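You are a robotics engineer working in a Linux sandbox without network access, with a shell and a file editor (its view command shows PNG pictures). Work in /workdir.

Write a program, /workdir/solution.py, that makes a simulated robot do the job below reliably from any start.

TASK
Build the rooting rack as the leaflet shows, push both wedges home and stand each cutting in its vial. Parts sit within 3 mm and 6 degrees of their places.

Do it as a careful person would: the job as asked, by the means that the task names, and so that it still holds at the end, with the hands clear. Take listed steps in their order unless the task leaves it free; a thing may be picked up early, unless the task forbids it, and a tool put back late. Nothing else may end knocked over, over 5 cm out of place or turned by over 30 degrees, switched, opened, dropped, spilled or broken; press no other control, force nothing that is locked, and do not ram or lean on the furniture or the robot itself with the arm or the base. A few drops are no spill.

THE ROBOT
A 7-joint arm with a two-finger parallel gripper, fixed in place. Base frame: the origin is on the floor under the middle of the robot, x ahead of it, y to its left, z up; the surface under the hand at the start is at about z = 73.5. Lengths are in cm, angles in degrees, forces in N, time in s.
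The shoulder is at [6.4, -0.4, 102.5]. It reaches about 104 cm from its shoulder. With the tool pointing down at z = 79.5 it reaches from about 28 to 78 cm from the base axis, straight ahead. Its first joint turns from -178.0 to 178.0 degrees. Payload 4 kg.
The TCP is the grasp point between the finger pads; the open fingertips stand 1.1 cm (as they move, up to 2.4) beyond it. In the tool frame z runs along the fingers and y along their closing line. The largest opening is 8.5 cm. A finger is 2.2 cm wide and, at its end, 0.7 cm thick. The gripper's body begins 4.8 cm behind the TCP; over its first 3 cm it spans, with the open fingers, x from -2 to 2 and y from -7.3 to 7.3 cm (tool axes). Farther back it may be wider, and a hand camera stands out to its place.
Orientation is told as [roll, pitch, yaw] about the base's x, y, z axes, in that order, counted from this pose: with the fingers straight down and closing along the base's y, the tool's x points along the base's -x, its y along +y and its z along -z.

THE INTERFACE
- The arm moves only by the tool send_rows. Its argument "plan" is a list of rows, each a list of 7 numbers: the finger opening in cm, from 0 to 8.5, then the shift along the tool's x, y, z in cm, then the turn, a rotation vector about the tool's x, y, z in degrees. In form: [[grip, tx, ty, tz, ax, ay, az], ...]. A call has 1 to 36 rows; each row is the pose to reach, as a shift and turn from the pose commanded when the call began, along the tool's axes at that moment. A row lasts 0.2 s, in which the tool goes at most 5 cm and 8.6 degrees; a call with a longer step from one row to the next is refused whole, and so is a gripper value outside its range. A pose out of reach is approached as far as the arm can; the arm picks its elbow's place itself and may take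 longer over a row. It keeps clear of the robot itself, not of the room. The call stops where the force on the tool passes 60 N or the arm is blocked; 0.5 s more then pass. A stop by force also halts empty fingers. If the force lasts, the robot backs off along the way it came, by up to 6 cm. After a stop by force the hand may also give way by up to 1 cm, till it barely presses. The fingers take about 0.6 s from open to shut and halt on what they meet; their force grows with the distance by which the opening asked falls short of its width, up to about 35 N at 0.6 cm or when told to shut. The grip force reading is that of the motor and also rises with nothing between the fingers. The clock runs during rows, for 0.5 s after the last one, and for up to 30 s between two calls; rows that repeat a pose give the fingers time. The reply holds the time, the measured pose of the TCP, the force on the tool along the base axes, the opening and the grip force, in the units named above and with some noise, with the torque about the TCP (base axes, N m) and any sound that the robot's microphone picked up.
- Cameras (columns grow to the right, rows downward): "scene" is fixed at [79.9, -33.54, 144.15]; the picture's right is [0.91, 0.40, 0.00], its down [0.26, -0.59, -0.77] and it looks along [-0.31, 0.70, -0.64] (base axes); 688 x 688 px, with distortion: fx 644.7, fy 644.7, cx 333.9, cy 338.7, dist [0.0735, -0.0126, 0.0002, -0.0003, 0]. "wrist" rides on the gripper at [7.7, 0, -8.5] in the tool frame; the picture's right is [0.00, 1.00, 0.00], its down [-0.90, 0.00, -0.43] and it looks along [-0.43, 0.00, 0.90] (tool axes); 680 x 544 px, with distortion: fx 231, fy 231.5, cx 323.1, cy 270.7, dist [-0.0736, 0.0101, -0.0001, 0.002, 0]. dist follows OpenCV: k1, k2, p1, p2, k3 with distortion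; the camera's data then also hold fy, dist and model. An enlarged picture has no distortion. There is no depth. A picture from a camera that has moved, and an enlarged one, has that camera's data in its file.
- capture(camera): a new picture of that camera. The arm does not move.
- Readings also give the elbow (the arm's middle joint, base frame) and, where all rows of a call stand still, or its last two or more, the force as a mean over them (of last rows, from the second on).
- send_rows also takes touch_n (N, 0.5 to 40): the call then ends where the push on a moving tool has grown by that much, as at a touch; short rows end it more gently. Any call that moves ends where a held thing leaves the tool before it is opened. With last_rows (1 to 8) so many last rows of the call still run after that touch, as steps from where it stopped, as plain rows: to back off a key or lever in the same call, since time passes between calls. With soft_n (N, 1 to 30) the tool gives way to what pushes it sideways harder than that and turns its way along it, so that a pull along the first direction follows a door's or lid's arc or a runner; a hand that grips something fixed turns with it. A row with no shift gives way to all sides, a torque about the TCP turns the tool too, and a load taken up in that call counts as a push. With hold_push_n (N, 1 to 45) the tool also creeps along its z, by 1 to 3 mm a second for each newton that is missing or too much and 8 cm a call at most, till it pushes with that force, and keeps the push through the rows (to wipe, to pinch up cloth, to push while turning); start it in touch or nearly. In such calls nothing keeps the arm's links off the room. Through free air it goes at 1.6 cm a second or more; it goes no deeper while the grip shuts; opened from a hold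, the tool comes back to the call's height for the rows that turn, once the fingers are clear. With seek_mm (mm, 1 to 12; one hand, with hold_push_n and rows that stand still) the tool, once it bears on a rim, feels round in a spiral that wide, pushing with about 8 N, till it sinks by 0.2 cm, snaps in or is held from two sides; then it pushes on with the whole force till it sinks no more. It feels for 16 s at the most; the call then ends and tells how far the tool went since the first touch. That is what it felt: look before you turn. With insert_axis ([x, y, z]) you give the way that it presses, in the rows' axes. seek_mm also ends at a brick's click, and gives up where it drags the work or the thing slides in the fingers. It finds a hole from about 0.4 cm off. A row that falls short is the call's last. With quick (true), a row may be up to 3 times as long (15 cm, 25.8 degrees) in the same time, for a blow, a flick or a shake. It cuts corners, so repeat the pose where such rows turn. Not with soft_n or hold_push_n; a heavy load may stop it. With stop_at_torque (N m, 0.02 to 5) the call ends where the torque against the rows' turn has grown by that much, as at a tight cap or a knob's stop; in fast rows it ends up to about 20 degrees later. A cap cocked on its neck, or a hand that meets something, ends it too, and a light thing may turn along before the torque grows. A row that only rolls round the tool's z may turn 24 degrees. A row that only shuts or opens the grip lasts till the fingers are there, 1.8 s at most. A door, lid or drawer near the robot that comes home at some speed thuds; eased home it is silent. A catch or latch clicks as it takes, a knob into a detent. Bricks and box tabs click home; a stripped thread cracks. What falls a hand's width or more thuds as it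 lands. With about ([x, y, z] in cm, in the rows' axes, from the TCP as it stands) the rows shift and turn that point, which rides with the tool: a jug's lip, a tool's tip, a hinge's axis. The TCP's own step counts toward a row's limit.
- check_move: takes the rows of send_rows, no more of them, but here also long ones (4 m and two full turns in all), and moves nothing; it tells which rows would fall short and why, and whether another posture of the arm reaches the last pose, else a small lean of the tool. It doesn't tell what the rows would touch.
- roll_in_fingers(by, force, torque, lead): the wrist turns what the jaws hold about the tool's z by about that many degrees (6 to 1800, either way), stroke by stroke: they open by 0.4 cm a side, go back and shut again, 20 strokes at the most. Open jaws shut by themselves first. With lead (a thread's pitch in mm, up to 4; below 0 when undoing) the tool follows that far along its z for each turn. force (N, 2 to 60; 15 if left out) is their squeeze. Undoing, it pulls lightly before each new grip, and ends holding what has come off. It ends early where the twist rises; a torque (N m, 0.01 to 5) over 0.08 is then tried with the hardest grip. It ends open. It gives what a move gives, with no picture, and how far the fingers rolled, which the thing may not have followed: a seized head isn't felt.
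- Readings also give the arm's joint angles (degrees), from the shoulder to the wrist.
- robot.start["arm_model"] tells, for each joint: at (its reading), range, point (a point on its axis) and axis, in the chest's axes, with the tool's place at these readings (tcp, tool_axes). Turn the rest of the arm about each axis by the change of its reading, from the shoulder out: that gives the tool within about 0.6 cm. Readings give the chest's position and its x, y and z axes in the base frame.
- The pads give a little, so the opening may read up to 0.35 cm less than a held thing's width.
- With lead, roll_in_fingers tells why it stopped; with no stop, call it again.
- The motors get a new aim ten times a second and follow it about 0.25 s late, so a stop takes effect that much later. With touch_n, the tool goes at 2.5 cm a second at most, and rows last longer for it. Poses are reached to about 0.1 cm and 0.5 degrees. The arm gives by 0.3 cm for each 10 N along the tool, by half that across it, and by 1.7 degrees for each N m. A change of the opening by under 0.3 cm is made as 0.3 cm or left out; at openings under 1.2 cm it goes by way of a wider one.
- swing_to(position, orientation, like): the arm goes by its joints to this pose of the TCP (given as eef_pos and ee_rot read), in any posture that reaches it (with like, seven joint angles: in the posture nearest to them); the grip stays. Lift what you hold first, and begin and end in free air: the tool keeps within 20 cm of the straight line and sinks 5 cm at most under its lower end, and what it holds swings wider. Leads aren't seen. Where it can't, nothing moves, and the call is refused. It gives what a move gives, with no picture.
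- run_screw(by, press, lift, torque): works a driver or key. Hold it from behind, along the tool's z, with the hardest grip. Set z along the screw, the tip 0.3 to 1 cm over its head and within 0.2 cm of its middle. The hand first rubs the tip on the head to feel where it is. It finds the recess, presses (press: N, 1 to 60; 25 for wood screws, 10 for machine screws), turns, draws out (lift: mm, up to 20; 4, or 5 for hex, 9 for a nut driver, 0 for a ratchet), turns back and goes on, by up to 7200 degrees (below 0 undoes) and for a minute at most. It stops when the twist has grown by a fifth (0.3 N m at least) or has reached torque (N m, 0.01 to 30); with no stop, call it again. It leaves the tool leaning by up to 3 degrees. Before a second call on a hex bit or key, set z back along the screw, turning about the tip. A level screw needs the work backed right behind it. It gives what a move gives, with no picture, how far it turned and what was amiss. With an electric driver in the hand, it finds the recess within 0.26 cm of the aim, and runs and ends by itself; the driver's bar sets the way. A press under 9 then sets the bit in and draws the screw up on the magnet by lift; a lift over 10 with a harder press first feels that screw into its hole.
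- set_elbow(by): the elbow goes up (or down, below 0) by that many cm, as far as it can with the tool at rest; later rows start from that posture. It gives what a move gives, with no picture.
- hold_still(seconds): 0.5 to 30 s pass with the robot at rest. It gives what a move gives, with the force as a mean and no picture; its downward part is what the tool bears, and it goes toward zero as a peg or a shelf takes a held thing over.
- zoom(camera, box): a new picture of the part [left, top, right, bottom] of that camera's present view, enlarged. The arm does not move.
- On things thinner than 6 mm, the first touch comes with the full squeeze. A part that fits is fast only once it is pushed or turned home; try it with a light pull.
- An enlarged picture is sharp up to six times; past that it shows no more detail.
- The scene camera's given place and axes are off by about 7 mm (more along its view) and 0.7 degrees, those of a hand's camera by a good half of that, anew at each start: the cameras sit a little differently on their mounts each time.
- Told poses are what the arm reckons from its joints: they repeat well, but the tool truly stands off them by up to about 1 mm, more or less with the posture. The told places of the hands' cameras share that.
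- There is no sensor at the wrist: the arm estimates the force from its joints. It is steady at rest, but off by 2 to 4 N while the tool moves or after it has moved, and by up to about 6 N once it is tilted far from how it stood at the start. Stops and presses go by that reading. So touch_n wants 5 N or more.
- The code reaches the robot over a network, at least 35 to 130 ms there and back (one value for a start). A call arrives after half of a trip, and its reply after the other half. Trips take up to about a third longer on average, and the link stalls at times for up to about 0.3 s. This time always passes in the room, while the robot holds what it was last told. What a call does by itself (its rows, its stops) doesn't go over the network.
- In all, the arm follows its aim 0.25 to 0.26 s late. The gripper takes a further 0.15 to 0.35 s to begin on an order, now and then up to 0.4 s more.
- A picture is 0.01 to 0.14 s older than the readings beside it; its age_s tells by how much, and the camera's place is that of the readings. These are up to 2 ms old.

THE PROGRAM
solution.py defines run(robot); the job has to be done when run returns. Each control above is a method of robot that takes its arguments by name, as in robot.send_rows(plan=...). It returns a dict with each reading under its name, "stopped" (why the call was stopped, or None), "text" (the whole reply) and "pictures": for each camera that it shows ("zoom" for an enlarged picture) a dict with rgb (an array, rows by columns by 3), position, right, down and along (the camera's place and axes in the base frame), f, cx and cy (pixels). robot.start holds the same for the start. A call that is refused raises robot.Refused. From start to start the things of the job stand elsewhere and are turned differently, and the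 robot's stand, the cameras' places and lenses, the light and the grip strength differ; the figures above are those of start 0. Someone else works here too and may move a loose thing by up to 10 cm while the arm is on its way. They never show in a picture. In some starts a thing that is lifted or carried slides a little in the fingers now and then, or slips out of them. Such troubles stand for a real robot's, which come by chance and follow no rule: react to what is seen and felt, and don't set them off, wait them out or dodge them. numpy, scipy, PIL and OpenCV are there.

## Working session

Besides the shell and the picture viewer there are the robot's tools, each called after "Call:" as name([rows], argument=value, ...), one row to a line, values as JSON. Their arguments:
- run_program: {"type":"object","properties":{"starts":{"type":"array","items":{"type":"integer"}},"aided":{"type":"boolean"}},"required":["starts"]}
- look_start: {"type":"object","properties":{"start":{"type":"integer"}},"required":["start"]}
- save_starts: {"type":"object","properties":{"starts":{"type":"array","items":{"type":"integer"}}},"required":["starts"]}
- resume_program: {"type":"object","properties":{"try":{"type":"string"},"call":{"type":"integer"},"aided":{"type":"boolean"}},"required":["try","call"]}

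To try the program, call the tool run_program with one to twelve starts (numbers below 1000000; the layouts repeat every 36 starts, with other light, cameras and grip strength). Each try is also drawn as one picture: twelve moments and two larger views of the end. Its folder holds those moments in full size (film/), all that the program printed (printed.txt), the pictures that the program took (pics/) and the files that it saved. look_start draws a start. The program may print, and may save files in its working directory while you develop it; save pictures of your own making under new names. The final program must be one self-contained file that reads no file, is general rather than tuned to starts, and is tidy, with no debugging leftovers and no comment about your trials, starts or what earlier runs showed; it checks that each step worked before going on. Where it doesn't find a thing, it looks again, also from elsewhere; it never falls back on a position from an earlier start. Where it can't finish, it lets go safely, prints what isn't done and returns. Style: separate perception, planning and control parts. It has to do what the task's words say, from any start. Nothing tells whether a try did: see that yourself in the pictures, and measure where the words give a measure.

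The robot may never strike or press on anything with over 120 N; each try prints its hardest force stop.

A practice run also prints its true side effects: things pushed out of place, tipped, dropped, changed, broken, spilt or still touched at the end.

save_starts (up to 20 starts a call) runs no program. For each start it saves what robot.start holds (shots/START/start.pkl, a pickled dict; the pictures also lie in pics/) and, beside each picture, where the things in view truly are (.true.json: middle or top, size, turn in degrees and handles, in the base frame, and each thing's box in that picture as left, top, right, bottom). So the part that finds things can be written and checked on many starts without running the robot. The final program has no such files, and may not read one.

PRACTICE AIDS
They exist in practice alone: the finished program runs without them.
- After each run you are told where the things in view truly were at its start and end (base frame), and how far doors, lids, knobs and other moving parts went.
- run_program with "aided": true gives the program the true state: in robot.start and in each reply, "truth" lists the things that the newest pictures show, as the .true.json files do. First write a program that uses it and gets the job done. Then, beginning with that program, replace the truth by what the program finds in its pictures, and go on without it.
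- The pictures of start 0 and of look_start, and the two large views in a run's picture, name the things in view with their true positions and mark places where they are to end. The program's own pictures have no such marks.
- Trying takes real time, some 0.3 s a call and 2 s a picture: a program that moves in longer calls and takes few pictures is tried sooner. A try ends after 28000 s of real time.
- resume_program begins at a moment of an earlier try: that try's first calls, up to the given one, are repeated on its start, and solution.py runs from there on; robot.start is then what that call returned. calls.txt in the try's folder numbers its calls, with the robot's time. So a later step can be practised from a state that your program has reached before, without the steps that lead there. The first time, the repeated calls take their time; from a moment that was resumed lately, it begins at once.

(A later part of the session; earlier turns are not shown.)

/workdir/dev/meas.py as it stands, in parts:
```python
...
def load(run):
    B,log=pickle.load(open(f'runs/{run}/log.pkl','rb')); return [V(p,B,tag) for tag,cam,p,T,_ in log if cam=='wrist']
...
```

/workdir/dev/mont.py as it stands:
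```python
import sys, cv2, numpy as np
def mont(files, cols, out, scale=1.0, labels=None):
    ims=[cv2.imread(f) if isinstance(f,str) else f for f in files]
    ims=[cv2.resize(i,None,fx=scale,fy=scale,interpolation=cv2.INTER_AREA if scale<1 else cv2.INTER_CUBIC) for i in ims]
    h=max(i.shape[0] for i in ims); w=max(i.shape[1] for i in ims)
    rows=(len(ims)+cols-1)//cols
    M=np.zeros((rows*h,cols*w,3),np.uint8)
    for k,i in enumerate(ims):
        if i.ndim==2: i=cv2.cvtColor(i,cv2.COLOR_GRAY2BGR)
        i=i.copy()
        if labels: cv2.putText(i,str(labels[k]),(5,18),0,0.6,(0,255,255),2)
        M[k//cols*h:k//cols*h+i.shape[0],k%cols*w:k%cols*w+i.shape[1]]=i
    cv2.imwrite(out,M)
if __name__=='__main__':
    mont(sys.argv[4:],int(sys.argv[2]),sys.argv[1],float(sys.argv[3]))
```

Call:
run_program(starts=[0,6], aided=true)

```text
start 0: the program ran to its end; ended at 31 s after 17 calls; force stops 0; side effects: none; picture: runs/008_start0/film.png
truly, at the start (base frame, cm): side cheek middle [37.9, 60.6, 79.6], turned -45.0 degrees; locking wedge middle [26.0, 53.2, 75.4], turned -36.0 degrees; side cheek middle [69.8, 28.7, 79.6], turned -45.0 degrees; locking wedge middle [34.3, 49.9, 75.4], turned -43.0 degrees; top rail middle [40.4, 31.2, 76.1], turned -45.0 degrees; rooting vial middle [28.7, 66.8, 79.9], turned -136.0 degrees; tradescantia cutting middle [75.2, 24.7, 75.8], turned -2.0 degrees; rooting vial middle [36.1, 83.1, 74.9], turned 136.0 degrees; pothos cutting middle [45.0, 38.3, 75.8], turned 13.0 degrees; rooting vial middle [21.6, 69.7, 79.9], turned -154.0 degrees; coleus cutting middle [64.0, 1.5, 75.8], turned 114.0 degrees; rooting vial middle [18.3, 51.0, 79.9], turned -27.0 degrees; philodendron cutting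 middle [73.7, 8.9, 75.8], turned -62.0 degrees; slate sign middle [30.9, 69.0, 76.8], turned -45.0 degrees; work board middle [47.7, 38.5, 76.6], turned -45.0 degrees; rooting rack base middle [52.8, 43.6, 75.4], turned -45.0 degrees
truly, at the end (base frame, cm): side cheek middle [37.9, 60.6, 79.6], turned -45.0 degrees; locking wedge middle [26.0, 53.2, 75.4], turned -36.0 degrees; side cheek middle [69.8, 28.7, 79.6], turned -45.0 degrees; locking wedge middle [34.3, 49.9, 75.4], turned -43.0 degrees; top rail middle [40.4, 31.2, 76.1], turned -45.0 degrees; rooting vial middle [28.7, 66.8, 79.9], turned -136.0 degrees; tradescantia cutting middle [75.2, 24.7, 75.8], turned -2.0 degrees; rooting vial middle [36.1, 83.1, 74.9], turned 136.0 degrees; pothos cutting middle [45.0, 38.3, 75.8], turned 13.0 degrees; rooting vial middle [21.6, 69.7, 79.9], turned -154.0 degrees; coleus cutting middle [64.0, 1.5, 75.8], turned 114.0 degrees; rooting vial middle [18.3, 51.0, 79.9], turned -27.0 degrees; philodendron cutting middle [73.7, 8.9, 75.8], turned -62.0 degrees; slate sign middle [30.9, 69.0, 76.8], turned -45.0 degrees; work board middle [47.7, 38.5, 76.6], turned -45.0 degrees; rooting rack base middle [52.8, 43.6, 75.4], turned -45.0 degrees
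None 7 0.0 1.6 4.0 [0.1 0.3] [0. 0.] [ 7. -0. 12.  1. -8. -1.  6.]
None 10 0.0 1.1 6.8 [0.1 0.4] [0. 0.] [ 7.  0. 13. -0. -7. -1.  5.]
None 18 0.0 1.7 11.2 [0.1 0.1] [0. 0.] [ 14.   1.  29.   1. -21.   1.  14.]
None 25 0.01 2.3 17.0 [0.2 0.1] [0. 0.] [-10.   1. -13.  -0.  -7.  -0.  10.]
None 17 0.0 1.7 21.2 [0.  0.4] [0. 0.] [ 1. -0.  1.  0. -1. -0.  1.]
None 11 0.0 1.3 24.3 [0.1 0.3] [0. 0.] [-0.  0. -0. -1.  1.  1. -0.]
None 17 0.0 1.8 28.5 [0.  0.2] [0. 0.] [ 8.  0. 15.  1. -8.  2.  6.]
None 10 0.0 1.3 31.3 [0.2 0.4] [0. 0.] [ 8.  0. 14.  0. -9.  2.  6.]
['stopped', 'text', 'taken'] []

start 6: the program ran to its end; ended at 52 s after 21 calls; force stops 0; side effects: none; picture: runs/008_start6/film.png
truly, at the start (base frame, cm): side cheek middle [27.3, 50.0, 79.6], turned -45.0 degrees; locking wedge middle [24.6, 66.0, 74.1], turned -44.0 degrees; side cheek middle [59.1, 18.1, 79.6], turned -45.0 degrees; locking wedge middle [49.4, 11.2, 75.4], turned -102.0 degrees; top rail middle [29.8, 20.6, 76.1], turned -45.0 degrees; rooting vial middle [38.1, 25.5, 79.9], turned 130.0 degrees; tradescantia cutting middle [62.0, 2.4, 75.8], turned 135.0 degrees; rooting vial middle [27.3, 33.0, 79.9], turned -179.0 degrees; pothos cutting middle [59.5, -9.7, 75.7], turned 42.0 degrees; rooting vial middle [48.2, 38.1, 79.9], turned 32.0 degrees; coleus cutting middle [44.0, 2.7, 75.8], turned -100.0 degrees; rooting vial middle [41.1, 45.3, 79.9], turned 158.0 degrees; philodendron cutting middle [57.9, 8.4, 75.8], turned -63.0 degrees; slate sign middle [20.3, 58.4, 76.8], turned -45.0 degrees
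truly, at the end (base frame, cm): side cheek middle [27.3, 50.0, 79.6], turned -45.0 degrees; locking wedge middle [24.6, 66.0, 74.1], turned -44.0 degrees; side cheek middle [59.1, 18.1, 79.6], turned -45.0 degrees; locking wedge middle [49.4, 11.2, 75.4], turned -102.0 degrees; top rail middle [29.8, 20.6, 76.1], turned -45.0 degrees; rooting vial middle [38.1, 25.5, 79.9], turned 130.0 degrees; tradescantia cutting middle [62.0, 2.4, 75.8], turned 135.0 degrees; rooting vial middle [27.3, 33.0, 79.9], turned -179.0 degrees; pothos cutting middle [59.5, -9.7, 75.7], turned 42.0 degrees; rooting vial middle [48.2, 38.1, 79.9], turned 32.0 degrees; coleus cutting middle [44.0, 2.7, 75.8], turned -100.0 degrees; rooting vial middle [41.1, 45.3, 79.9], turned 158.0 degrees; philodendron cutting middle [57.9, 8.4, 75.8], turned -63.0 degrees; slate sign middle [20.3, 58.4, 76.8], turned -45.0 degrees; work board middle [37.1, 27.9, 76.6], turned -45.0 degrees; rooting rack base middle [42.2, 33.0, 75.4], turned -45.0 degrees
None 67 0.01 6.8 15.5 [5.2 8.8] [0. 0.] [-141.  -52. -104.   -2.  -35.   23.   32.]
None 32 0.0 1.7 18.9 [0.1 0. ] [0. 0.] [-140.  -56. -112.   -1.  -24.   18.   29.]
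None 42 0.0 4.6 28.9 [0.1 0.4] [0. 0.] [-35.  15. -63.  -2.  46.   8. -37.]
None 25 0.0 2.6 34.7 [0.  0.4] [0. 0.] [-50.  13. -67.  -1.  31.   6. -31.]
None 18 0.0 2.1 39.3 [0.1 0.5] [19.6 19.9] [ 9. -0. 10.  0.  2. -0. -3.]
None 18 0.0 2.0 43.8 [0.1 0.3] [0. 0.] [ 8.  0. 11.  0. -5. -0.  4.]
None 16 0.0 1.6 47.8 [0.2 0.1] [0. 0.] [-2.  0. -2. -0.  1. -0. -0.]
None 16 0.0 1.7 51.9 [0.1 0.3] [0. 0.] [ 5.  0.  6.  0. -2. -0.  3.]
['stopped', 'text', 'taken'] [{'name': 'leaflet', 'centre': [54.0, 53.9, 86.8], 'size': [42.0, 19.3, 26.5], 'yaw': -43.0, 'tilt': 0, 'foot_top_z': [73.5, 100.0]}]
```

```bash
cd /workdir; python3 - <<'EOF'
import sys; sys.path.insert(0,'dev')
from mont import *
import pickle
d=pickle.load(open('runs/008_start0/survey.pkl','rb'))
mont([p['rgb'][...,::-1] for p,_ in d['pics']],3,'view/a.png',.9)
for s in range(26): print(s,pickle.load(open(f'shots/{s}/start.pkl','rb'))['joint angles'],end='; ')
EOF
```

```text
0 [44.6, 14.4, -3.1, 81.9, 0.7, 83.7, 132.4]; 1 [-62.1, 16.2, -0.1, 81.9, 0.0, 81.9, -117.9]; 2 [119.0, -47.5, 78.2, 93.1, 46.5, 96.6, 140.6]; 3 [7.8, 27.9, 40.3, 78.2, -17.9, 80.2, -147.8]; 4 [-22.6, 26.8, -61.2, 81.9, 23.4, 84.9, 142.1]; 5 [-28.6, 28.4, -53.4, 91.4, 23.6, 72.2, 151.1]; 6 [-135.6, -38.5, -83.2, 83.8, -38.8, 99.0, -132.9]; 7 [2.7, 12.6, 19.8, 88.3, -4.3, 79.8, -162.5]; 8 [50.8, 16.6, 0.4, 91.6, -0.1, 71.8, 129.7]; 9 [7.7, 13.3, 39.8, 88.6, -8.6, 81.1, -147.3]; 10 [12.7, 15.4, -26.5, 85.2, 6.9, 81.1, 140.7]; 11 [3.4, 12.5, 20.0, 87.5, -4.3, 80.7, -163.2]; 12 [71.0, 19.6, -0.3, 90.1, 0.1, 70.2, 108.8]; 13 [-49.6, 25.8, 1.9, 81.4, -0.9, 72.8, -128.3]; 14 [6.4, 22.6, -33.0, 85.8, 12.5, 75.3, 139.4]; 15 [40.4, 17.7, -7.6, 89.2, 2.4, 73.3, 131.7]; 16 [1.1, 15.5, -31.2, 84.6, 8.0, 82.3, 147.6]; 17 [-15.2, 23.6, -51.4, 85.5, 18.5, 79.8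, 142.8]; 18 [43.0, 14.9, -3.2, 85.5, 0.8, 79.8, 133.9]; 19 [-24.0, 10.8, 18.2, 90.6, -3.4, 79.1, -137.4]; 20 [-17.9, 18.7, -52.0, 96.4, 15.4, 72.3, 142.6]; 21 [47.2, 13.4, 1.0, 83.1, -0.2, 83.5, 133.8]; 22 [62.8, 20.9, -0.7, 92.2, 0.3, 66.9, 116.5]; 23 [-27.0, 21.9, -61.9, 82.2, 19.3, 87.2, 145.9]; 24 [73.6, 18.5, -0.7, 84.4, 0.3, 77.0, 105.6]; 25 [-46.5, 13.0, 1.7, 90.0, -0.4, 77.0, -131.8]; 
```

View /workdir/view/a.png

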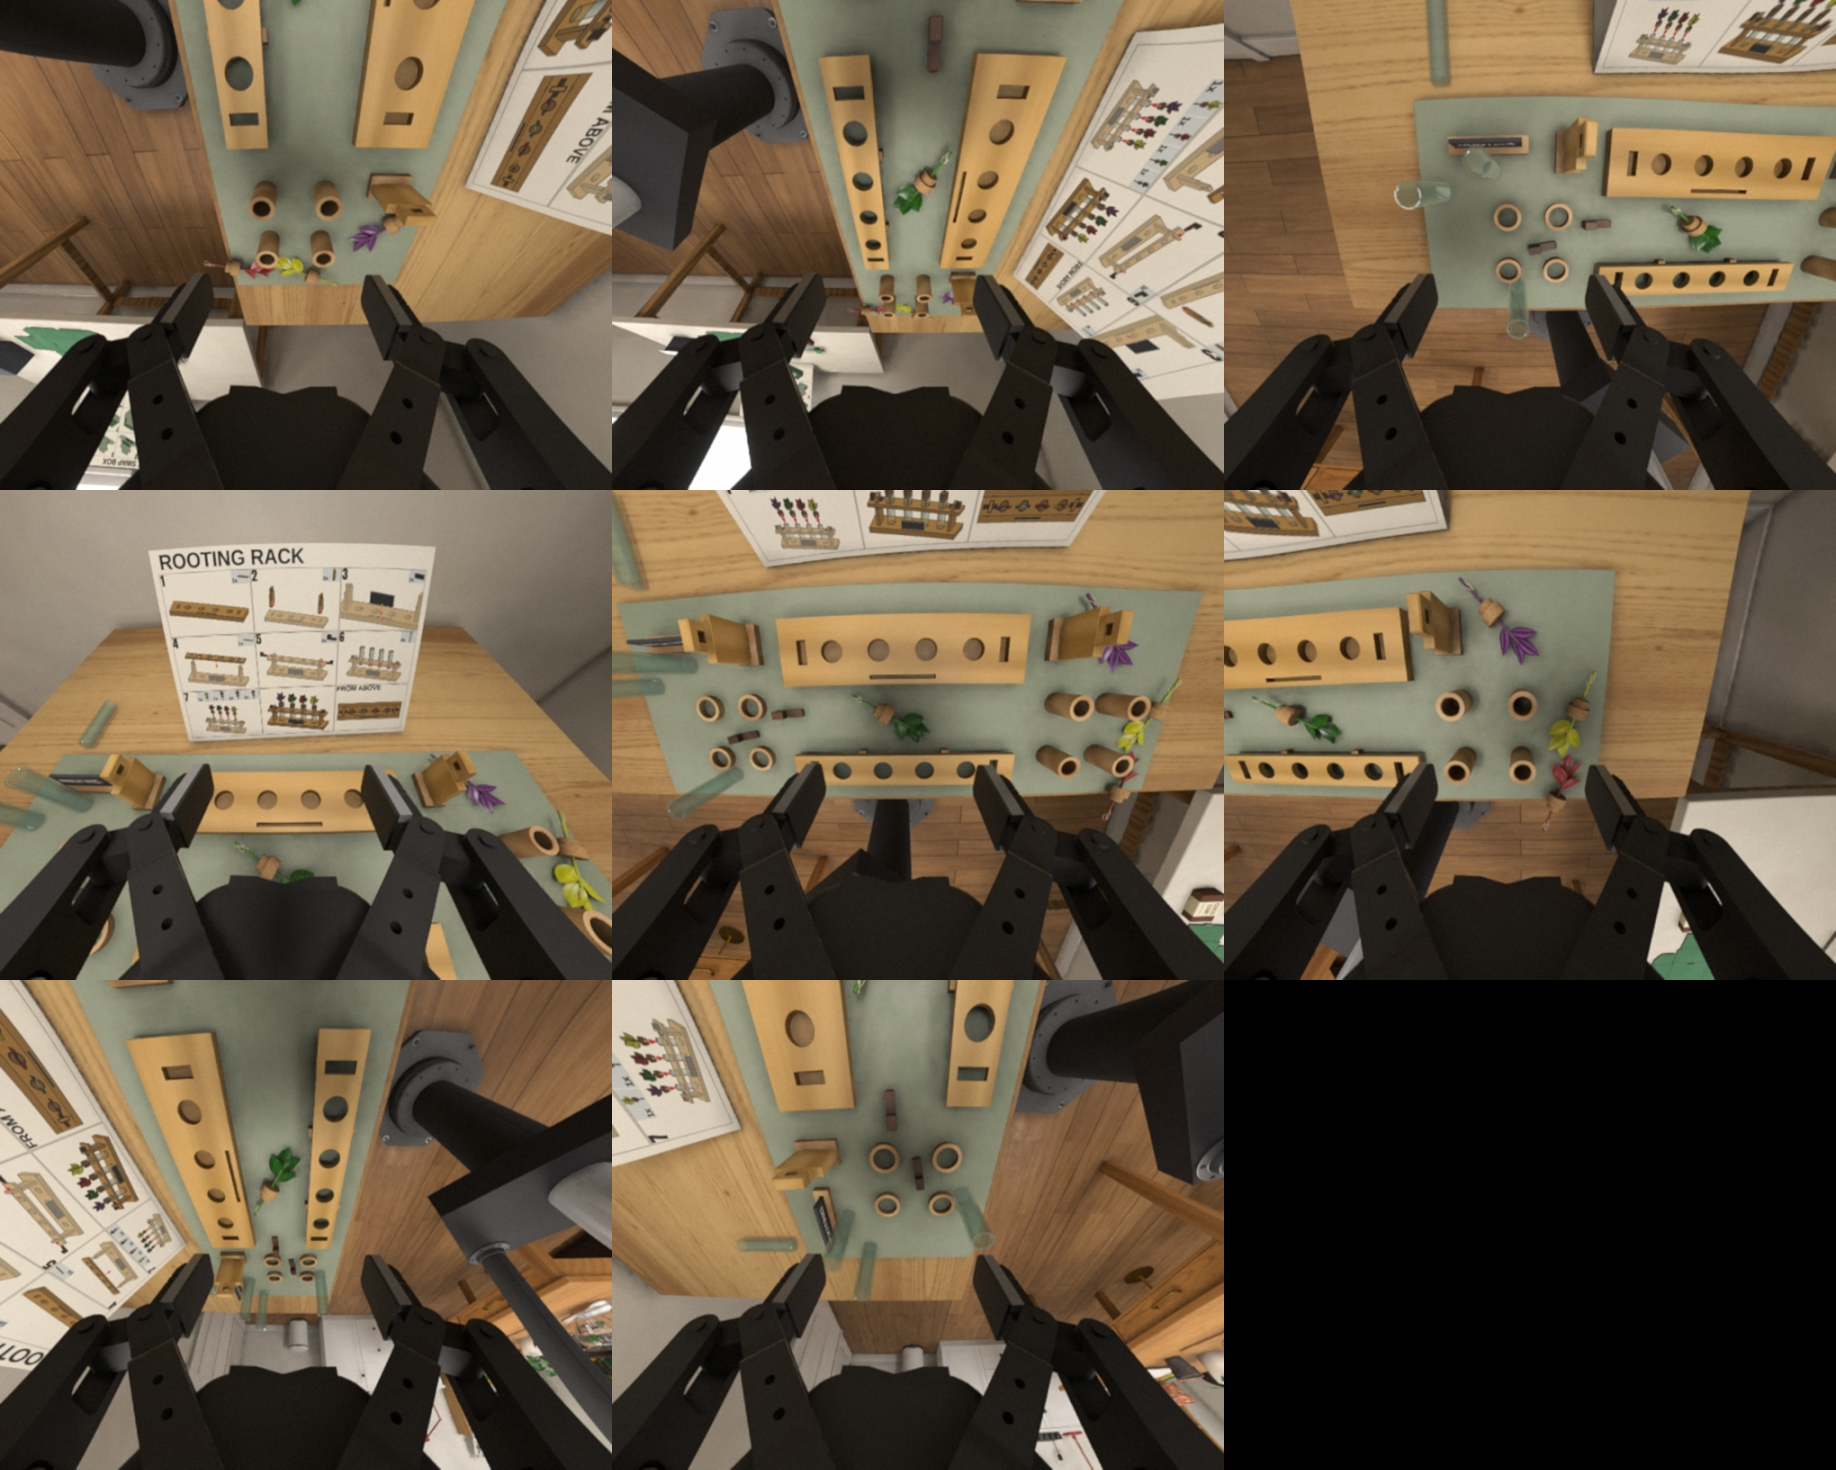

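```bash
cd /workdir; ls; wc -l src/*.py exp/*.py dev/*; cat src/00_geometry.py src/10_kit.py
```

```text
dev
exp
pics
runs
shots
solution.py
src
start0
view
  200 src/00_geometry.py
   94 src/10_kit.py
  149 src/20_fitting.py
   64 src/22_board.py
   63 src/30_kinematics.py
   69 src/32_paths.py
  103 src/40_control.py
   21 exp/e1.py
   22 exp/e2.py
   28 exp/e3.py
   22 exp/e4.py
   91 exp/lib0.py
    4 dev/build.sh
   31 dev/cal10.pkl
   17 dev/m1.py
   21 dev/m2.py
   46 dev/m3.py
   59 dev/meas.py
   15 dev/mont.py
   13 dev/showlog.py
   11 dev/t_board.py
   27 dev/tab.py
 1170 total
"""Builds the rooting rack: cheeks, slate, top rail, wedges, vials and cuttings, in that order.

Lengths are in cm and angles in degrees. Poses are 4 x 4 matrices in the board frame: its origin
lies on the work board under the middle of the rack, x runs along the rack to the right, y away
from the robot and z up.
"""
import itertools
from dataclasses import dataclass, field
from functools import lru_cache

import cv2
import numpy as np
from numpy.linalg import inv, norm
from scipy import ndimage
from scipy.spatial.transform import Rotation

# ==================================================================================================
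# Geometry
# ==================================================================================================

X, Y, Z = np.eye(3)


def unit(v):
    v = np.asarray(v, float)
    return v / (norm(v, axis=-1, keepdims=True) + 1e-12)


def rigid(rotation=np.eye(3), position=(0, 0, 0)):
    pose = np.eye(4)
    pose[:3, :3], pose[:3, 3] = rotation, position
    return pose


def shift(*position):
    return rigid(position=np.ravel(position))


def turn(axis, angle):
    return rigid(Rotation.from_rotvec(unit(axis) * angle, degrees=True).as_matrix())


def twist(step):
    """The pose for a shift and a rotation vector, six numbers in all."""
    return rigid(Rotation.from_rotvec(step[3:], degrees=True).as_matrix(), step[:3])


def untwist(pose):
    return np.r_[pose[:3, 3], Rotation.from_matrix(pose[:3, :3]).as_rotvec(degrees=True)]


def frame(position, z, x):
    """The pose with the given z axis whose x axis comes nearest to the given one."""
    z = unit(z)
    x = unit(x - z * np.dot(z, x))
    return rigid(np.c_[x, np.cross(z, x), z], position)


def apply(pose, points):
    return np.asarray(points, float) @ pose[:3, :3].T + pose[:3, 3]


def heading(angle):
    return np.array([np.cos(np.radians(angle)), np.sin(np.radians(angle)), 0.0])


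def bearing(v):
    return np.degrees(np.arctan2(v[1], v[0]))


def angle_between(a, b):
    return np.degrees(np.arccos(np.clip(np.dot(unit(a), unit(b)), -1, 1)))


def gap(a, b):
    """The distance and the angle between two poses."""
    step = untwist(inv(a) @ b)
    return norm(step[:3]), norm(step[3:])


class Solid:
    """A box, or a cylinder about its own z axis."""

    def __init__(self, pose, half, is_round=False):
        self.pose, self.half, self.is_round = pose, np.asarray(half, float), is_round

    def moved(self, pose):
        return Solid(pose @ self.pose, self.half, self.is_round)

    def local(self, points):
        return (points - self.pose[:3, 3]) @ self.pose[:3, :3]

    def distance(self, points):
        """Signed distance of points from the surface."""
        q = np.abs(self.local(points))
        if self.is_round:
            out = np.stack([np.hypot(q[..., 0], q[..., 1]), q[..., 2]], -1) - self.half[1:]
        else:
            out = q - self.half
        return norm(np.maximum(out, 0), axis=-1) + np.minimum(out.max(-1), 0)

    def hides(self, eye, points, swell=-0.03):
        """Which of the points lie behind this solid as seen from the eye."""
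        origin, half = self.local(eye), self.half + swell
        ray = self.local(points) - origin + 1e-9
        a, b = (-half - origin) / ray, (half - origin) / ray
        enter, leave = np.minimum(a, b).max(-1), np.maximum(a, b).min(-1)
        if self.is_round:
            square = (ray[..., :2] ** 2).sum(-1)
            nearest = -(ray[..., :2] @ origin[:2]) / square
            room = nearest ** 2 - (origin[:2] @ origin[:2] - half[0] ** 2) / square
            chord = np.where(room > 0, np.sqrt(np.abs(room)), -1)
            enter, leave = np.maximum(enter, nearest - chord), np.minimum(leave, nearest + chord)
        return (enter < leave) & (enter < 1) & (leave > 0)

    def skin(self, spacing):
        """Points spread over the surface."""
        ticks = [np.linspace(-h, h, int(np.ceil(2 * h / spacing)) + 1) for h in self.half]
        if self.is_round:
            count = max(6, int(2 * np.pi * self.half[0] / spacing) + 1)
            ring = self.half[0] * heading_fan(count)
            points = np.vstack([ring + z * Z for z in ticks[2]] + [ticks[2][[0, -1], None] * Z])
        else:
            points = np.stack(np.meshgrid(*ticks), -1).reshape(-1, 3)
            points = points[(np.abs(points) > self.half - 1e-6).any(1)]
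        return apply(self.pose, points)


def heading_fan(count):
    return np.array([heading(a) for a in np.arange(count) * 360 / count])


def box(x, y, z):
    """A box between the given (low, high) bounds."""
    bounds = np.array([x, y, z], float)
    return Solid(shift(bounds.mean(1)), np.abs(bounds[:, 1] - bounds[:, 0]) / 2)


def post(radius, z, x=0.0, y=0.0):
    return Solid(shift(x, y, np.mean(z)), (radius, radius, (z[1] - z[0]) / 2), True)


def span(half):
    return -half, half


PIECE = 7  # points to a piece of edge


def line(a, b, length=1.2):
    """A straight edge cut into pieces of about the given length, without its very ends."""
    a, b = np.asarray(a, float), np.asarray(b, float)
    count, end = max(1, round(norm(b - a) / length)), min(0.2, 0.15 / norm(b - a))
    return a + np.linspace(end, 1 - end, count * PIECE).reshape(count, PIECE, 1) * (b - a)


def circle(radius, z, x=0.0, y=0.0, count=12):
    return (radius * heading_fan(count * PIECE) + (x, y, z)).reshape(count, PIECE, 3)


def outline(corners, length=1.2):
    return np.vstack([line(a, b, length) for a, b in zip(corners, np.roll(corners, -1, 0))])


def rectangle(x, y, z, length=1.2):
    corners = [(x[0], y[0], z), (x[1], y[0], z), (x[1], y[1], z), (x[0], y[1], z)]
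    return outline(np.array(corners), length)


def prism(corners, half_depth, length=1.2):
    """The edges of a flat figure extruded to both sides by the vector half_depth."""
    corners = np.array(corners, float)
    return np.vstack([outline(corners + half_depth, length), outline(corners - half_depth, length)]
                     + [line(c - half_depth, c + half_depth, length) for c in corners])


@dataclass
class Shape:
    """A rigid thing in its own frame."""
    edges: np.ndarray                            # pieces of its sharp edges
    solids: list                                 # the room that it takes up
    rods: list = field(default_factory=list)     # (radius, from z, to z) of its round sides
    opaque: list = None                          # the solids that hide things; all, if not given
    contrast: float = 7.0                        # grey levels of an edge that is just plain to see

    def __post_init__(self):
        self.opaque = self.solids if self.opaque is None else self.opaque
        self.skin = np.vstack([solid.skin(0.7) for solid in self.solids])

    def pieces(self, eye):
        """The edges and, as seen from the eye, the contours of the round sides."""
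        pieces, away = [self.edges], np.hypot(eye[0], eye[1])
        for radius, low, high in self.rods:
            if away > 1.2 * radius:
                for side in span(np.degrees(np.arccos(radius / away))):
                    foot = radius * heading(bearing(eye) + side)
                    pieces.append(line(foot + low * Z, foot + high * Z, 0.7))
        return np.vstack(pieces)


# ==================================================================================================
# The kit and the hand
# ==================================================================================================

BOARD_HEIGHT = 74.4                    # over the floor, roughly; it is measured at the start
BOARD_X, BOARD_Y, TABLE_Z = (-44, 44), (-23.5, 9), -0.9
BASE_TOP, RAIL_SEAT, RAIL_TOP, SOCKET_FLOOR = 2.0, 8.2, 9.2, 1.0
MORTISE_X, SOCKETS_X, SLOT_Y = 13.8, (-9.6, -3.2, 3.2, 9.6), -3.5
VIAL_RADIUS, VIAL_LENGTH = 1.4, 11.0
RINGS = list(itertools.product((-31.0, -23.5), (-7.5, -16.0)))
TUBES = list(itertools.product((23.5, 32.0), (-7.5, -16.0)))
CHEEK_RESTS = (shift(-22.5, 1.5, 1.2), shift(22.5, 1.5, 1.2))
SLATE_REST, RAIL_REST = shift(-33.5, 2.5, 0.35), shift(0, -17.5, 1.2)


def pierced_top(half_width, z):
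    """The top edges that the base and the rail share: outline, mortises and round holes."""
    return np.vstack([rectangle(span(17), span(half_width), z, 2.0)]
                     + [rectangle((x - 0.64, x + 0.64), span(1.64), z) for x in span(MORTISE_X)]
                     + [circle(1.46, z, x, count=10) for x in SOCKETS_X])


def mirrored(half_profile):
    return [(0, y, z) for y, z in half_profile] + [(0, -y, z) for y, z in half_profile[::-1]]


BASE = Shape(np.vstack([pierced_top(4.5, BASE_TOP),
                        rectangle(span(4.54), (SLOT_Y - 0.29, SLOT_Y + 0.29), BASE_TOP)]),
             [box(span(17), span(4.5), (0, BASE_TOP))])
FIXTURES = Shape(
    np.vstack([circle(r, 1.2, x, y, 8) for x, y in RINGS for r in (1.48, 2.0)]
              + [circle(r, 5.4, x, y, 8) for x, y in TUBES for r in (1.1, 1.7)]),
    [post(2.0, (0, 1.2), x, y) for x, y in RINGS] + [post(1.7, (0, 5.4), x, y) for x, y in TUBES]
    + [box(span(1.7), span(2.8), (-1.2, 0)).moved(rest) for rest in CHEEK_RESTS]
    + [box((-39.05, -27.95), (1.3, 3.7), (0, 1.2))]
    + [box((x - 0.5, x + 0.5), (-20.7, -14.3), (0, 1.2)) for x in span(6.4)])

# A cheek's origin is amid its lower shoulders, a cutting's under its collar, the others' underneath.
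CHEEK = Shape(
    np.vstack([prism(mirrored([(1.6, -1), (1.6, 0), (2.7, 0), (2.7, 6.2), (1.6, 6.2), (1.6, 8.75)]),
                     0.6 * X, 0.9), prism(mirrored([(0.64, 7.2), (0.64, 8.04)]), 0.6 * X)]),
    [box(span(0.6), span(2.7), (0, 6.2)), box(span(0.6), span(1.6), (-1, 8.9))])
SLATE = Shape(prism([(-4.5, 0, 0), (4.5, 0, 0), (4.5, 0, 4), (-4.5, 0, 4)], 0.25 * Y, 0.9),
              [box(span(4.5), span(0.25), (0, 4))])
RAIL = Shape(np.vstack([pierced_top(2.5, 1.0), rectangle(span(17), span(2.5), 0.0, 2.0)]),
             [box(span(17), span(2.5), (0, 1))])
WEDGE = Shape(prism([(-2.2, 0, 0), (2.1, 0, 0), (2.1, 0, 0.8), (-0.4, 0, 0.8), (-0.4, 0, 2),
                     (-2.2, 0, 2)], 0.6 * Y, 0.6),
              [box((-2.2, -0.4), span(0.6), (0, 2)), box(span(2.2), span(0.6), (0, 0.8))])
VIAL = Shape(np.vstack([circle(1.4, VIAL_LENGTH), circle(1.13, VIAL_LENGTH), circle(1.3, 0.05)]),
             [post(VIAL_RADIUS, (0, VIAL_LENGTH))], [(1.39, 0.3, VIAL_LENGTH)], [], 4.0)
CORK = [post(1.45, (0, 1.6)), post(1.07, (-1, 0)), post(0.2, (-4.8, 5.2))]
CUTTING = Shape(np.vstack([circle(1.42, 0.03), circle(1.42, 1.57), circle(1.0, -0.97)]),
                CORK + [box(span(2.6), span(0.9), (3.2, 8.3))],
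                [(1.45, 0, 1.6), (1.07, -1, 0), (0.2, -4.8, -1), (0.2, 1.6, 3.2)], CORK)
LEAFLET = Shape(rectangle(span(21), (0, 29.7), 0.0, 2.5), [box(span(21), (0, 29.7), (-0.5, 0))])

PAD_LENGTH = 3.75


def fingertip(opening):
    """How far the fingertips stand beyond the TCP; the fingers swing on links."""
    return np.sqrt(5.715 ** 2 - (opening / 2 - 0.52) ** 2) - 3.28


def link(a, b, half_width, half_thickness):
    a, b = np.array(a, float), np.array(b, float)
    return Solid(frame((a + b) / 2, b - a, X), (half_width, half_thickness, norm(b - a) / 2 + 0.5))


@lru_cache(maxsize=None)
def hand_solids(opening):
    """The hand in the tool frame, pads first."""
    tip, half = fingertip(opening), opening / 2
    crank = np.interp(opening, (0, 4, 8.5), (5.7, 6.3, 6.3)), -6.3 - 0.29 * opening
    finger = [box(span(1.1), (half, half + 0.7), (tip - PAD_LENGTH, tip)),
              box(span(0.75), (half + 0.7, half + 1.35), (tip - 4.2, tip - 0.65)),
              box(span(1.4), (half + 0.15, half + 2.5), (tip - 5.6, tip - 3.9)),
              link((0, half + 2.5, tip - 5), (0, *crank), 1.7, 0.65),
              link((0, half + 0.75, tip - 4.6), (0, 1.27, -7.9), 1.95, 0.6),
              link((0, 3.5, -8.6), (0, *crank), 0.6, 0.8)]
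    return [part.moved(turn(Z, side)) for part in finger for side in (0, 180)] + [
        box(span(1.5), span(2.6), (-7, -4.8)), box(span(1.5), span(4.2), (-10.2, -6.8)),
        post(3.8, (-24, -10.1)), box((-5.7, -3.4), span(1.4), (-12.5, -8.2)),
        box((3.5, 8), span(4.8), (-17.7, -13.9)), box((3.5, 7), span(0.7), (-13.3, -10.2)),
        box((6.2, 9.9), span(1.4), (-11.7, -8.1))]


@lru_cache(maxsize=None)
def hand_skin(opening):
    return np.vstack([solid.skin(0.6 if k < 4 else 1.5)
                      for k, solid in enumerate(hand_solids(opening))])
```

```bash
cd /workdir; cat src/20_fitting.py src/22_board.py
```

```text
# ==================================================================================================
# Perception: pictures and edge fitting
# ==================================================================================================

class View:
    """A picture with its camera; for the wrist camera also with the hand that stands in it."""

    def __init__(self, picture, tool=None, opening=8.5):
        self.rgb = np.asarray(picture["rgb"], np.float32)
        self.size = np.array(self.rgb.shape[1::-1])
        self.focal = np.array([picture["f"], picture.get("fy", picture["f"])])
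        self.centre = np.array([picture["cx"], picture["cy"]]) - 0.5
        self.distortion = picture.get("dist", np.zeros(5))
        self.camera = self.told = told_camera(picture)
        self.tool, self.opening = tool, round(opening, 1)

    @property
    def eye(self):
        return self.camera[:3, 3]

    def pixels(self, local):
        """Where points given in the camera's axes appear."""
        k1, k2, p1, p2, k3 = self.distortion
        xy = np.clip(local[..., :2] / np.maximum(local[..., 2:], 1e-3), -2.5, 2.5)
        x, y = xy[..., 0], xy[..., 1]
        r2 = x * x + y * y
        radial = 1 + r2 * (k1 + r2 * (k2 + r2 * k3))
        return np.stack([x * radial + 2 * p1 * x * y + p2 * (r2 + 2 * x * x),
                         y * radial + 2 * p2 * x * y + p1 * (r2 + 2 * y * y)],
                        -1) * self.focal + self.centre

    def project(self, points):
        return self.pixels(apply(inv(self.camera), points))

    def shows(self, points, hiders=()):
        """Which points lie inside the picture, and neither behind the hand nor behind a hider."""
        local = apply(inv(self.camera), points)
        uv = self.pixels(local)
        seen = (local[..., 2] > 2) & (uv > 3).all(-1) & (uv < self.size - 4).all(-1)
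        hand = [] if self.tool is None else hand_solids(self.opening)[:-4]
        for solid, swell in ([(s.moved(self.tool), 0.1) for s in hand]
                             + [(s, -0.03) for s in hiders]):
            seen[seen] = ~solid.hides(self.eye, points[seen], swell)
        return seen


def told_camera(picture):
    axes = np.c_[picture["right"], picture["down"], picture["along"]]
    return rigid(Rotation.from_matrix(axes).as_matrix(), picture["position"])


def sample(image, uv):
    """The image's values at the given pixels."""
    flat = np.asarray(uv, np.float32).reshape(-1, 2)
    padded = np.resize(flat, (-(-len(flat) // 1024), 1024, 2))
    values = cv2.remap(image, padded, None, cv2.INTER_LINEAR, borderMode=cv2.BORDER_REPLICATE)
    return values.reshape(padded.size // 2, -1)[:len(flat)].reshape(uv.shape[:-1] + image.shape[2:])


def visible_pieces(view, shape, pose, hiders=()):
    """The pieces of a shape's edges that a view shows in full."""
    pieces = shape.pieces(apply(inv(pose), view.eye))
    probes = apply(pose, pieces[:, ::3])
    seen = view.shows(probes, [*hiders, *(s.moved(pose) for s in shape.opaque)]).all(1)
    ends = view.project(probes)
    return pieces[seen & (norm(ends[:, 0] - ends[:, -1], axis=1) > 1.5)]


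REACH = 40  # samples to either side of a model edge


def scan_edges(view, curves, x, spread, contrast):
    """Looks for the picture's edges across each model piece.

    Gives how each piece moves with the parameters and, for each place across it, where the nearest
    edge is and how plain; all in samples, whose size in pixels comes last.
    """
    uv = view.pixels(curves(x))
    normal = unit(np.gradient(uv, axis=1)[..., ::-1] * (1, -1))
    rate = np.stack([((view.pixels(curves(x + step)) - uv) * normal).sum(-1).mean(1) / 1e-3
                     for step in 1e-3 * np.eye(len(x))], 1)
    size = np.maximum(0.6, 2.5 * norm(rate * spread, axis=1) / REACH)
    across = size[:, None, None] * np.arange(-REACH, REACH + 1)
    profile = sample(view.rgb, uv[:, :, None] + normal[:, :, None] * across[..., None]).mean(1)
    slope = 3.0 * norm(ndimage.gaussian_filter1d(profile, 1.5, axis=1, order=1), axis=2)
    before, after = np.roll(slope, 1, 1), np.roll(slope, -1, 1)
    peak = ((slope > before) & (slope >= after) & (slope > 0.5 * contrast)
            & (slope > 0.3 * ndimage.maximum_filter1d(slope, 11, axis=1)))
    peak[:, [0, -1]], slope[:, [0, -1]] = True, 0
    place = np.arange(-REACH, REACH + 1) + np.clip(
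        0.5 * (before - after) / (before - 2 * slope + after - 1e-9), -0.5, 0.5)
    nearest = tuple(ndimage.distance_transform_edt(~peak, (1e3, 1), False, True))
    plain = slope ** 2 / (slope ** 2 + contrast ** 2)
    return rate / size[:, None], place[nearest], plain[nearest], size


def align(sightings, spread, contrast, guesses=120, rounds=3):
    """Finds the parameters that lay model edges on the pictures' edges.

    A sighting is a view and a function from the parameters to edge pieces in that camera's axes.
    The parameters are expected within about their spread of zero. Gives them, and the share of the
    pieces that an edge supports.
    """
    spread, random = np.asarray(spread, float), np.random.default_rng(0)
    x, support = np.zeros(len(spread)), 0.0
    for narrow in 0.3 ** np.arange(rounds):
        scans = [scan_edges(view, curves, x, spread * narrow, contrast)
                 for view, curves in sightings]
        rate, place, plain, _ = (np.concatenate(column) for column in zip(*scans))
        rows, prior = np.arange(len(rate)), np.diag(3.0 / spread ** 2)
        moments = (rate[:, :, None] * rate[:, None, :]).reshape(len(rate), -1)
        steps = random.normal(size=(guesses if narrow == 1 else 12, len(x))) * spread * narrow
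        steps[0] = 0
        for width in (7, 5, 4, 3, 2, 1.6, 1.6, 1.6):
            moved = steps @ rate.T
            at = np.clip(np.rint(moved).astype(int) + REACH, 0, 2 * REACH)
            miss = place[rows, at] - moved
            weight = plain[rows, at] * np.exp(-0.5 * (miss / width) ** 2)
            stiffness = (weight @ moments).reshape(-1, len(x), len(x)) + prior
            pull = (weight * miss) @ rate - (x + steps) @ prior
            steps += np.linalg.solve(stiffness, pull[..., None])[..., 0]
        best = np.argmax(weight.sum(1) - 0.5 * (((x + steps) / spread) ** 2).sum(1))
        x, support = x + steps[best], weight[best].mean()
    return x, support


def fit_pose(views, shape, pose, spread, hiders=(), axes=None, **search):
    """Refines a shape's pose; gives it with its support.

    The spread is the expected error along and about the axes of the pose `axes`, which by default
    is the shape's own. A zero holds that freedom still.
    """
    axes, spread = pose if axes is None else axes, np.asarray(spread, float)
    free = np.eye(6)[spread > 0]

    def posed(x):
        return axes @ twist(x @ free) @ inv(axes) @ pose

    def sighting(view, pieces):
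        return view, lambda x: apply(inv(view.camera) @ posed(x), pieces)

    shown = [(view, visible_pieces(view, shape, pose, hiders)) for view in views]
    sightings = [sighting(view, pieces) for view, pieces in shown if len(pieces)]
    if sum(len(pieces) for _, pieces in shown) < 8:
        return pose, 0.0
    x, support = align(sightings, spread[spread > 0], shape.contrast, **search)
    return posed(x), support


# ==================================================================================================
# Perception: the work board and the wrist camera's true mount
# ==================================================================================================

def greenness(rgb):
    """A hue measure that shade leaves alone: high on the board and on glass, low on wood."""
    return np.log((rgb[..., 1] + 6) / (rgb[..., 0] + 6))


def ground_grid(x, y, z, cell):
    xs, ys = np.arange(x[0], x[1] + 1e-6, cell), np.arange(y[0], y[1] + 1e-6, cell)
    return np.stack([*np.meshgrid(xs, ys), np.full((len(ys), len(xs)), float(z))], -1)


def guess_board(views):
    """The board's rough pose in the robot's frame, from its pattern of green and wood."""
    cell, best = 0.8, (-np.inf, None)
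    ground = ground_grid((-60, 140), (-130, 130), BOARD_HEIGHT + 1, cell)
    maps = []
    for view in views:
        seen, hue = view.shows(ground), sample(greenness(view.rgb), view.project(ground))
        local = [cv2.blur(np.float32(a), (21, 21)) for a in (hue * seen, seen)]
        maps.append(np.clip(hue - local[0] / (local[1] + 1e-3), -0.12, 0.12) * seen)
    evidence, patch = np.float32(sum(maps)), ground_grid(span(52), span(52), 0.5, cell)
    wood = [*BASE.solids, box(span(17), (-20, -15), (0, 2)), *FIXTURES.solids]
    plan = np.where(box(BOARD_X, BOARD_Y, span(2)).distance(patch) < 0, 1.0, -1.0)
    plan[np.min([solid.distance(patch) for solid in wood], 0) < 0] = -1.0
    plan = np.float32(plan - cv2.blur(plan, (21, 21)))
    middle = (len(plan) - 1) / 2
    for yaw in range(0, 360, 2):
        spin = cv2.getRotationMatrix2D((middle, middle), -yaw, 1)
        match = cv2.filter2D(evidence, -1, cv2.warpAffine(plan, spin, plan.shape))
        match[ground @ heading(yaw + 90) < 30] = -np.inf  # the rack faces the robot
        at = np.unravel_index(np.argmax(match), match.shape)
        if match[at] > best[0]:
            best = match[at], shift(*ground[at][:2], BOARD_HEIGHT) @ turn(Z, yaw)
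    return best[1]


LANDMARKS = Shape(np.vstack([BASE.edges, FIXTURES.edges, apply(RAIL_REST, pierced_top(2.5, 1.0))]),
                  [*BASE.solids, *FIXTURES.solids, RAIL.solids[0].moved(RAIL_REST),
                   *(s.moved(rest) for rest in CHEEK_RESTS for s in CHEEK.solids)])


def calibrate(views):
    """Fits the board's pose and the camera's mount at once, to wrist views from all round.

    Gives the correction to either, and the support.
    """
    def corrections(x):
        return twist(np.r_[x[:3], 0, 0, x[3]]), twist(x[4:])

    def sighting(view):
        pieces = visible_pieces(view, LANDMARKS, np.eye(4))

        def curves(x):
            board, mount = corrections(x)
            return apply(inv(view.camera @ mount) @ board, pieces)
        return view, curves

    x, support = align([sighting(view) for view in views], [0.4] * 10, LANDMARKS.contrast, 30, 4)
    return *corrections(x), support
```

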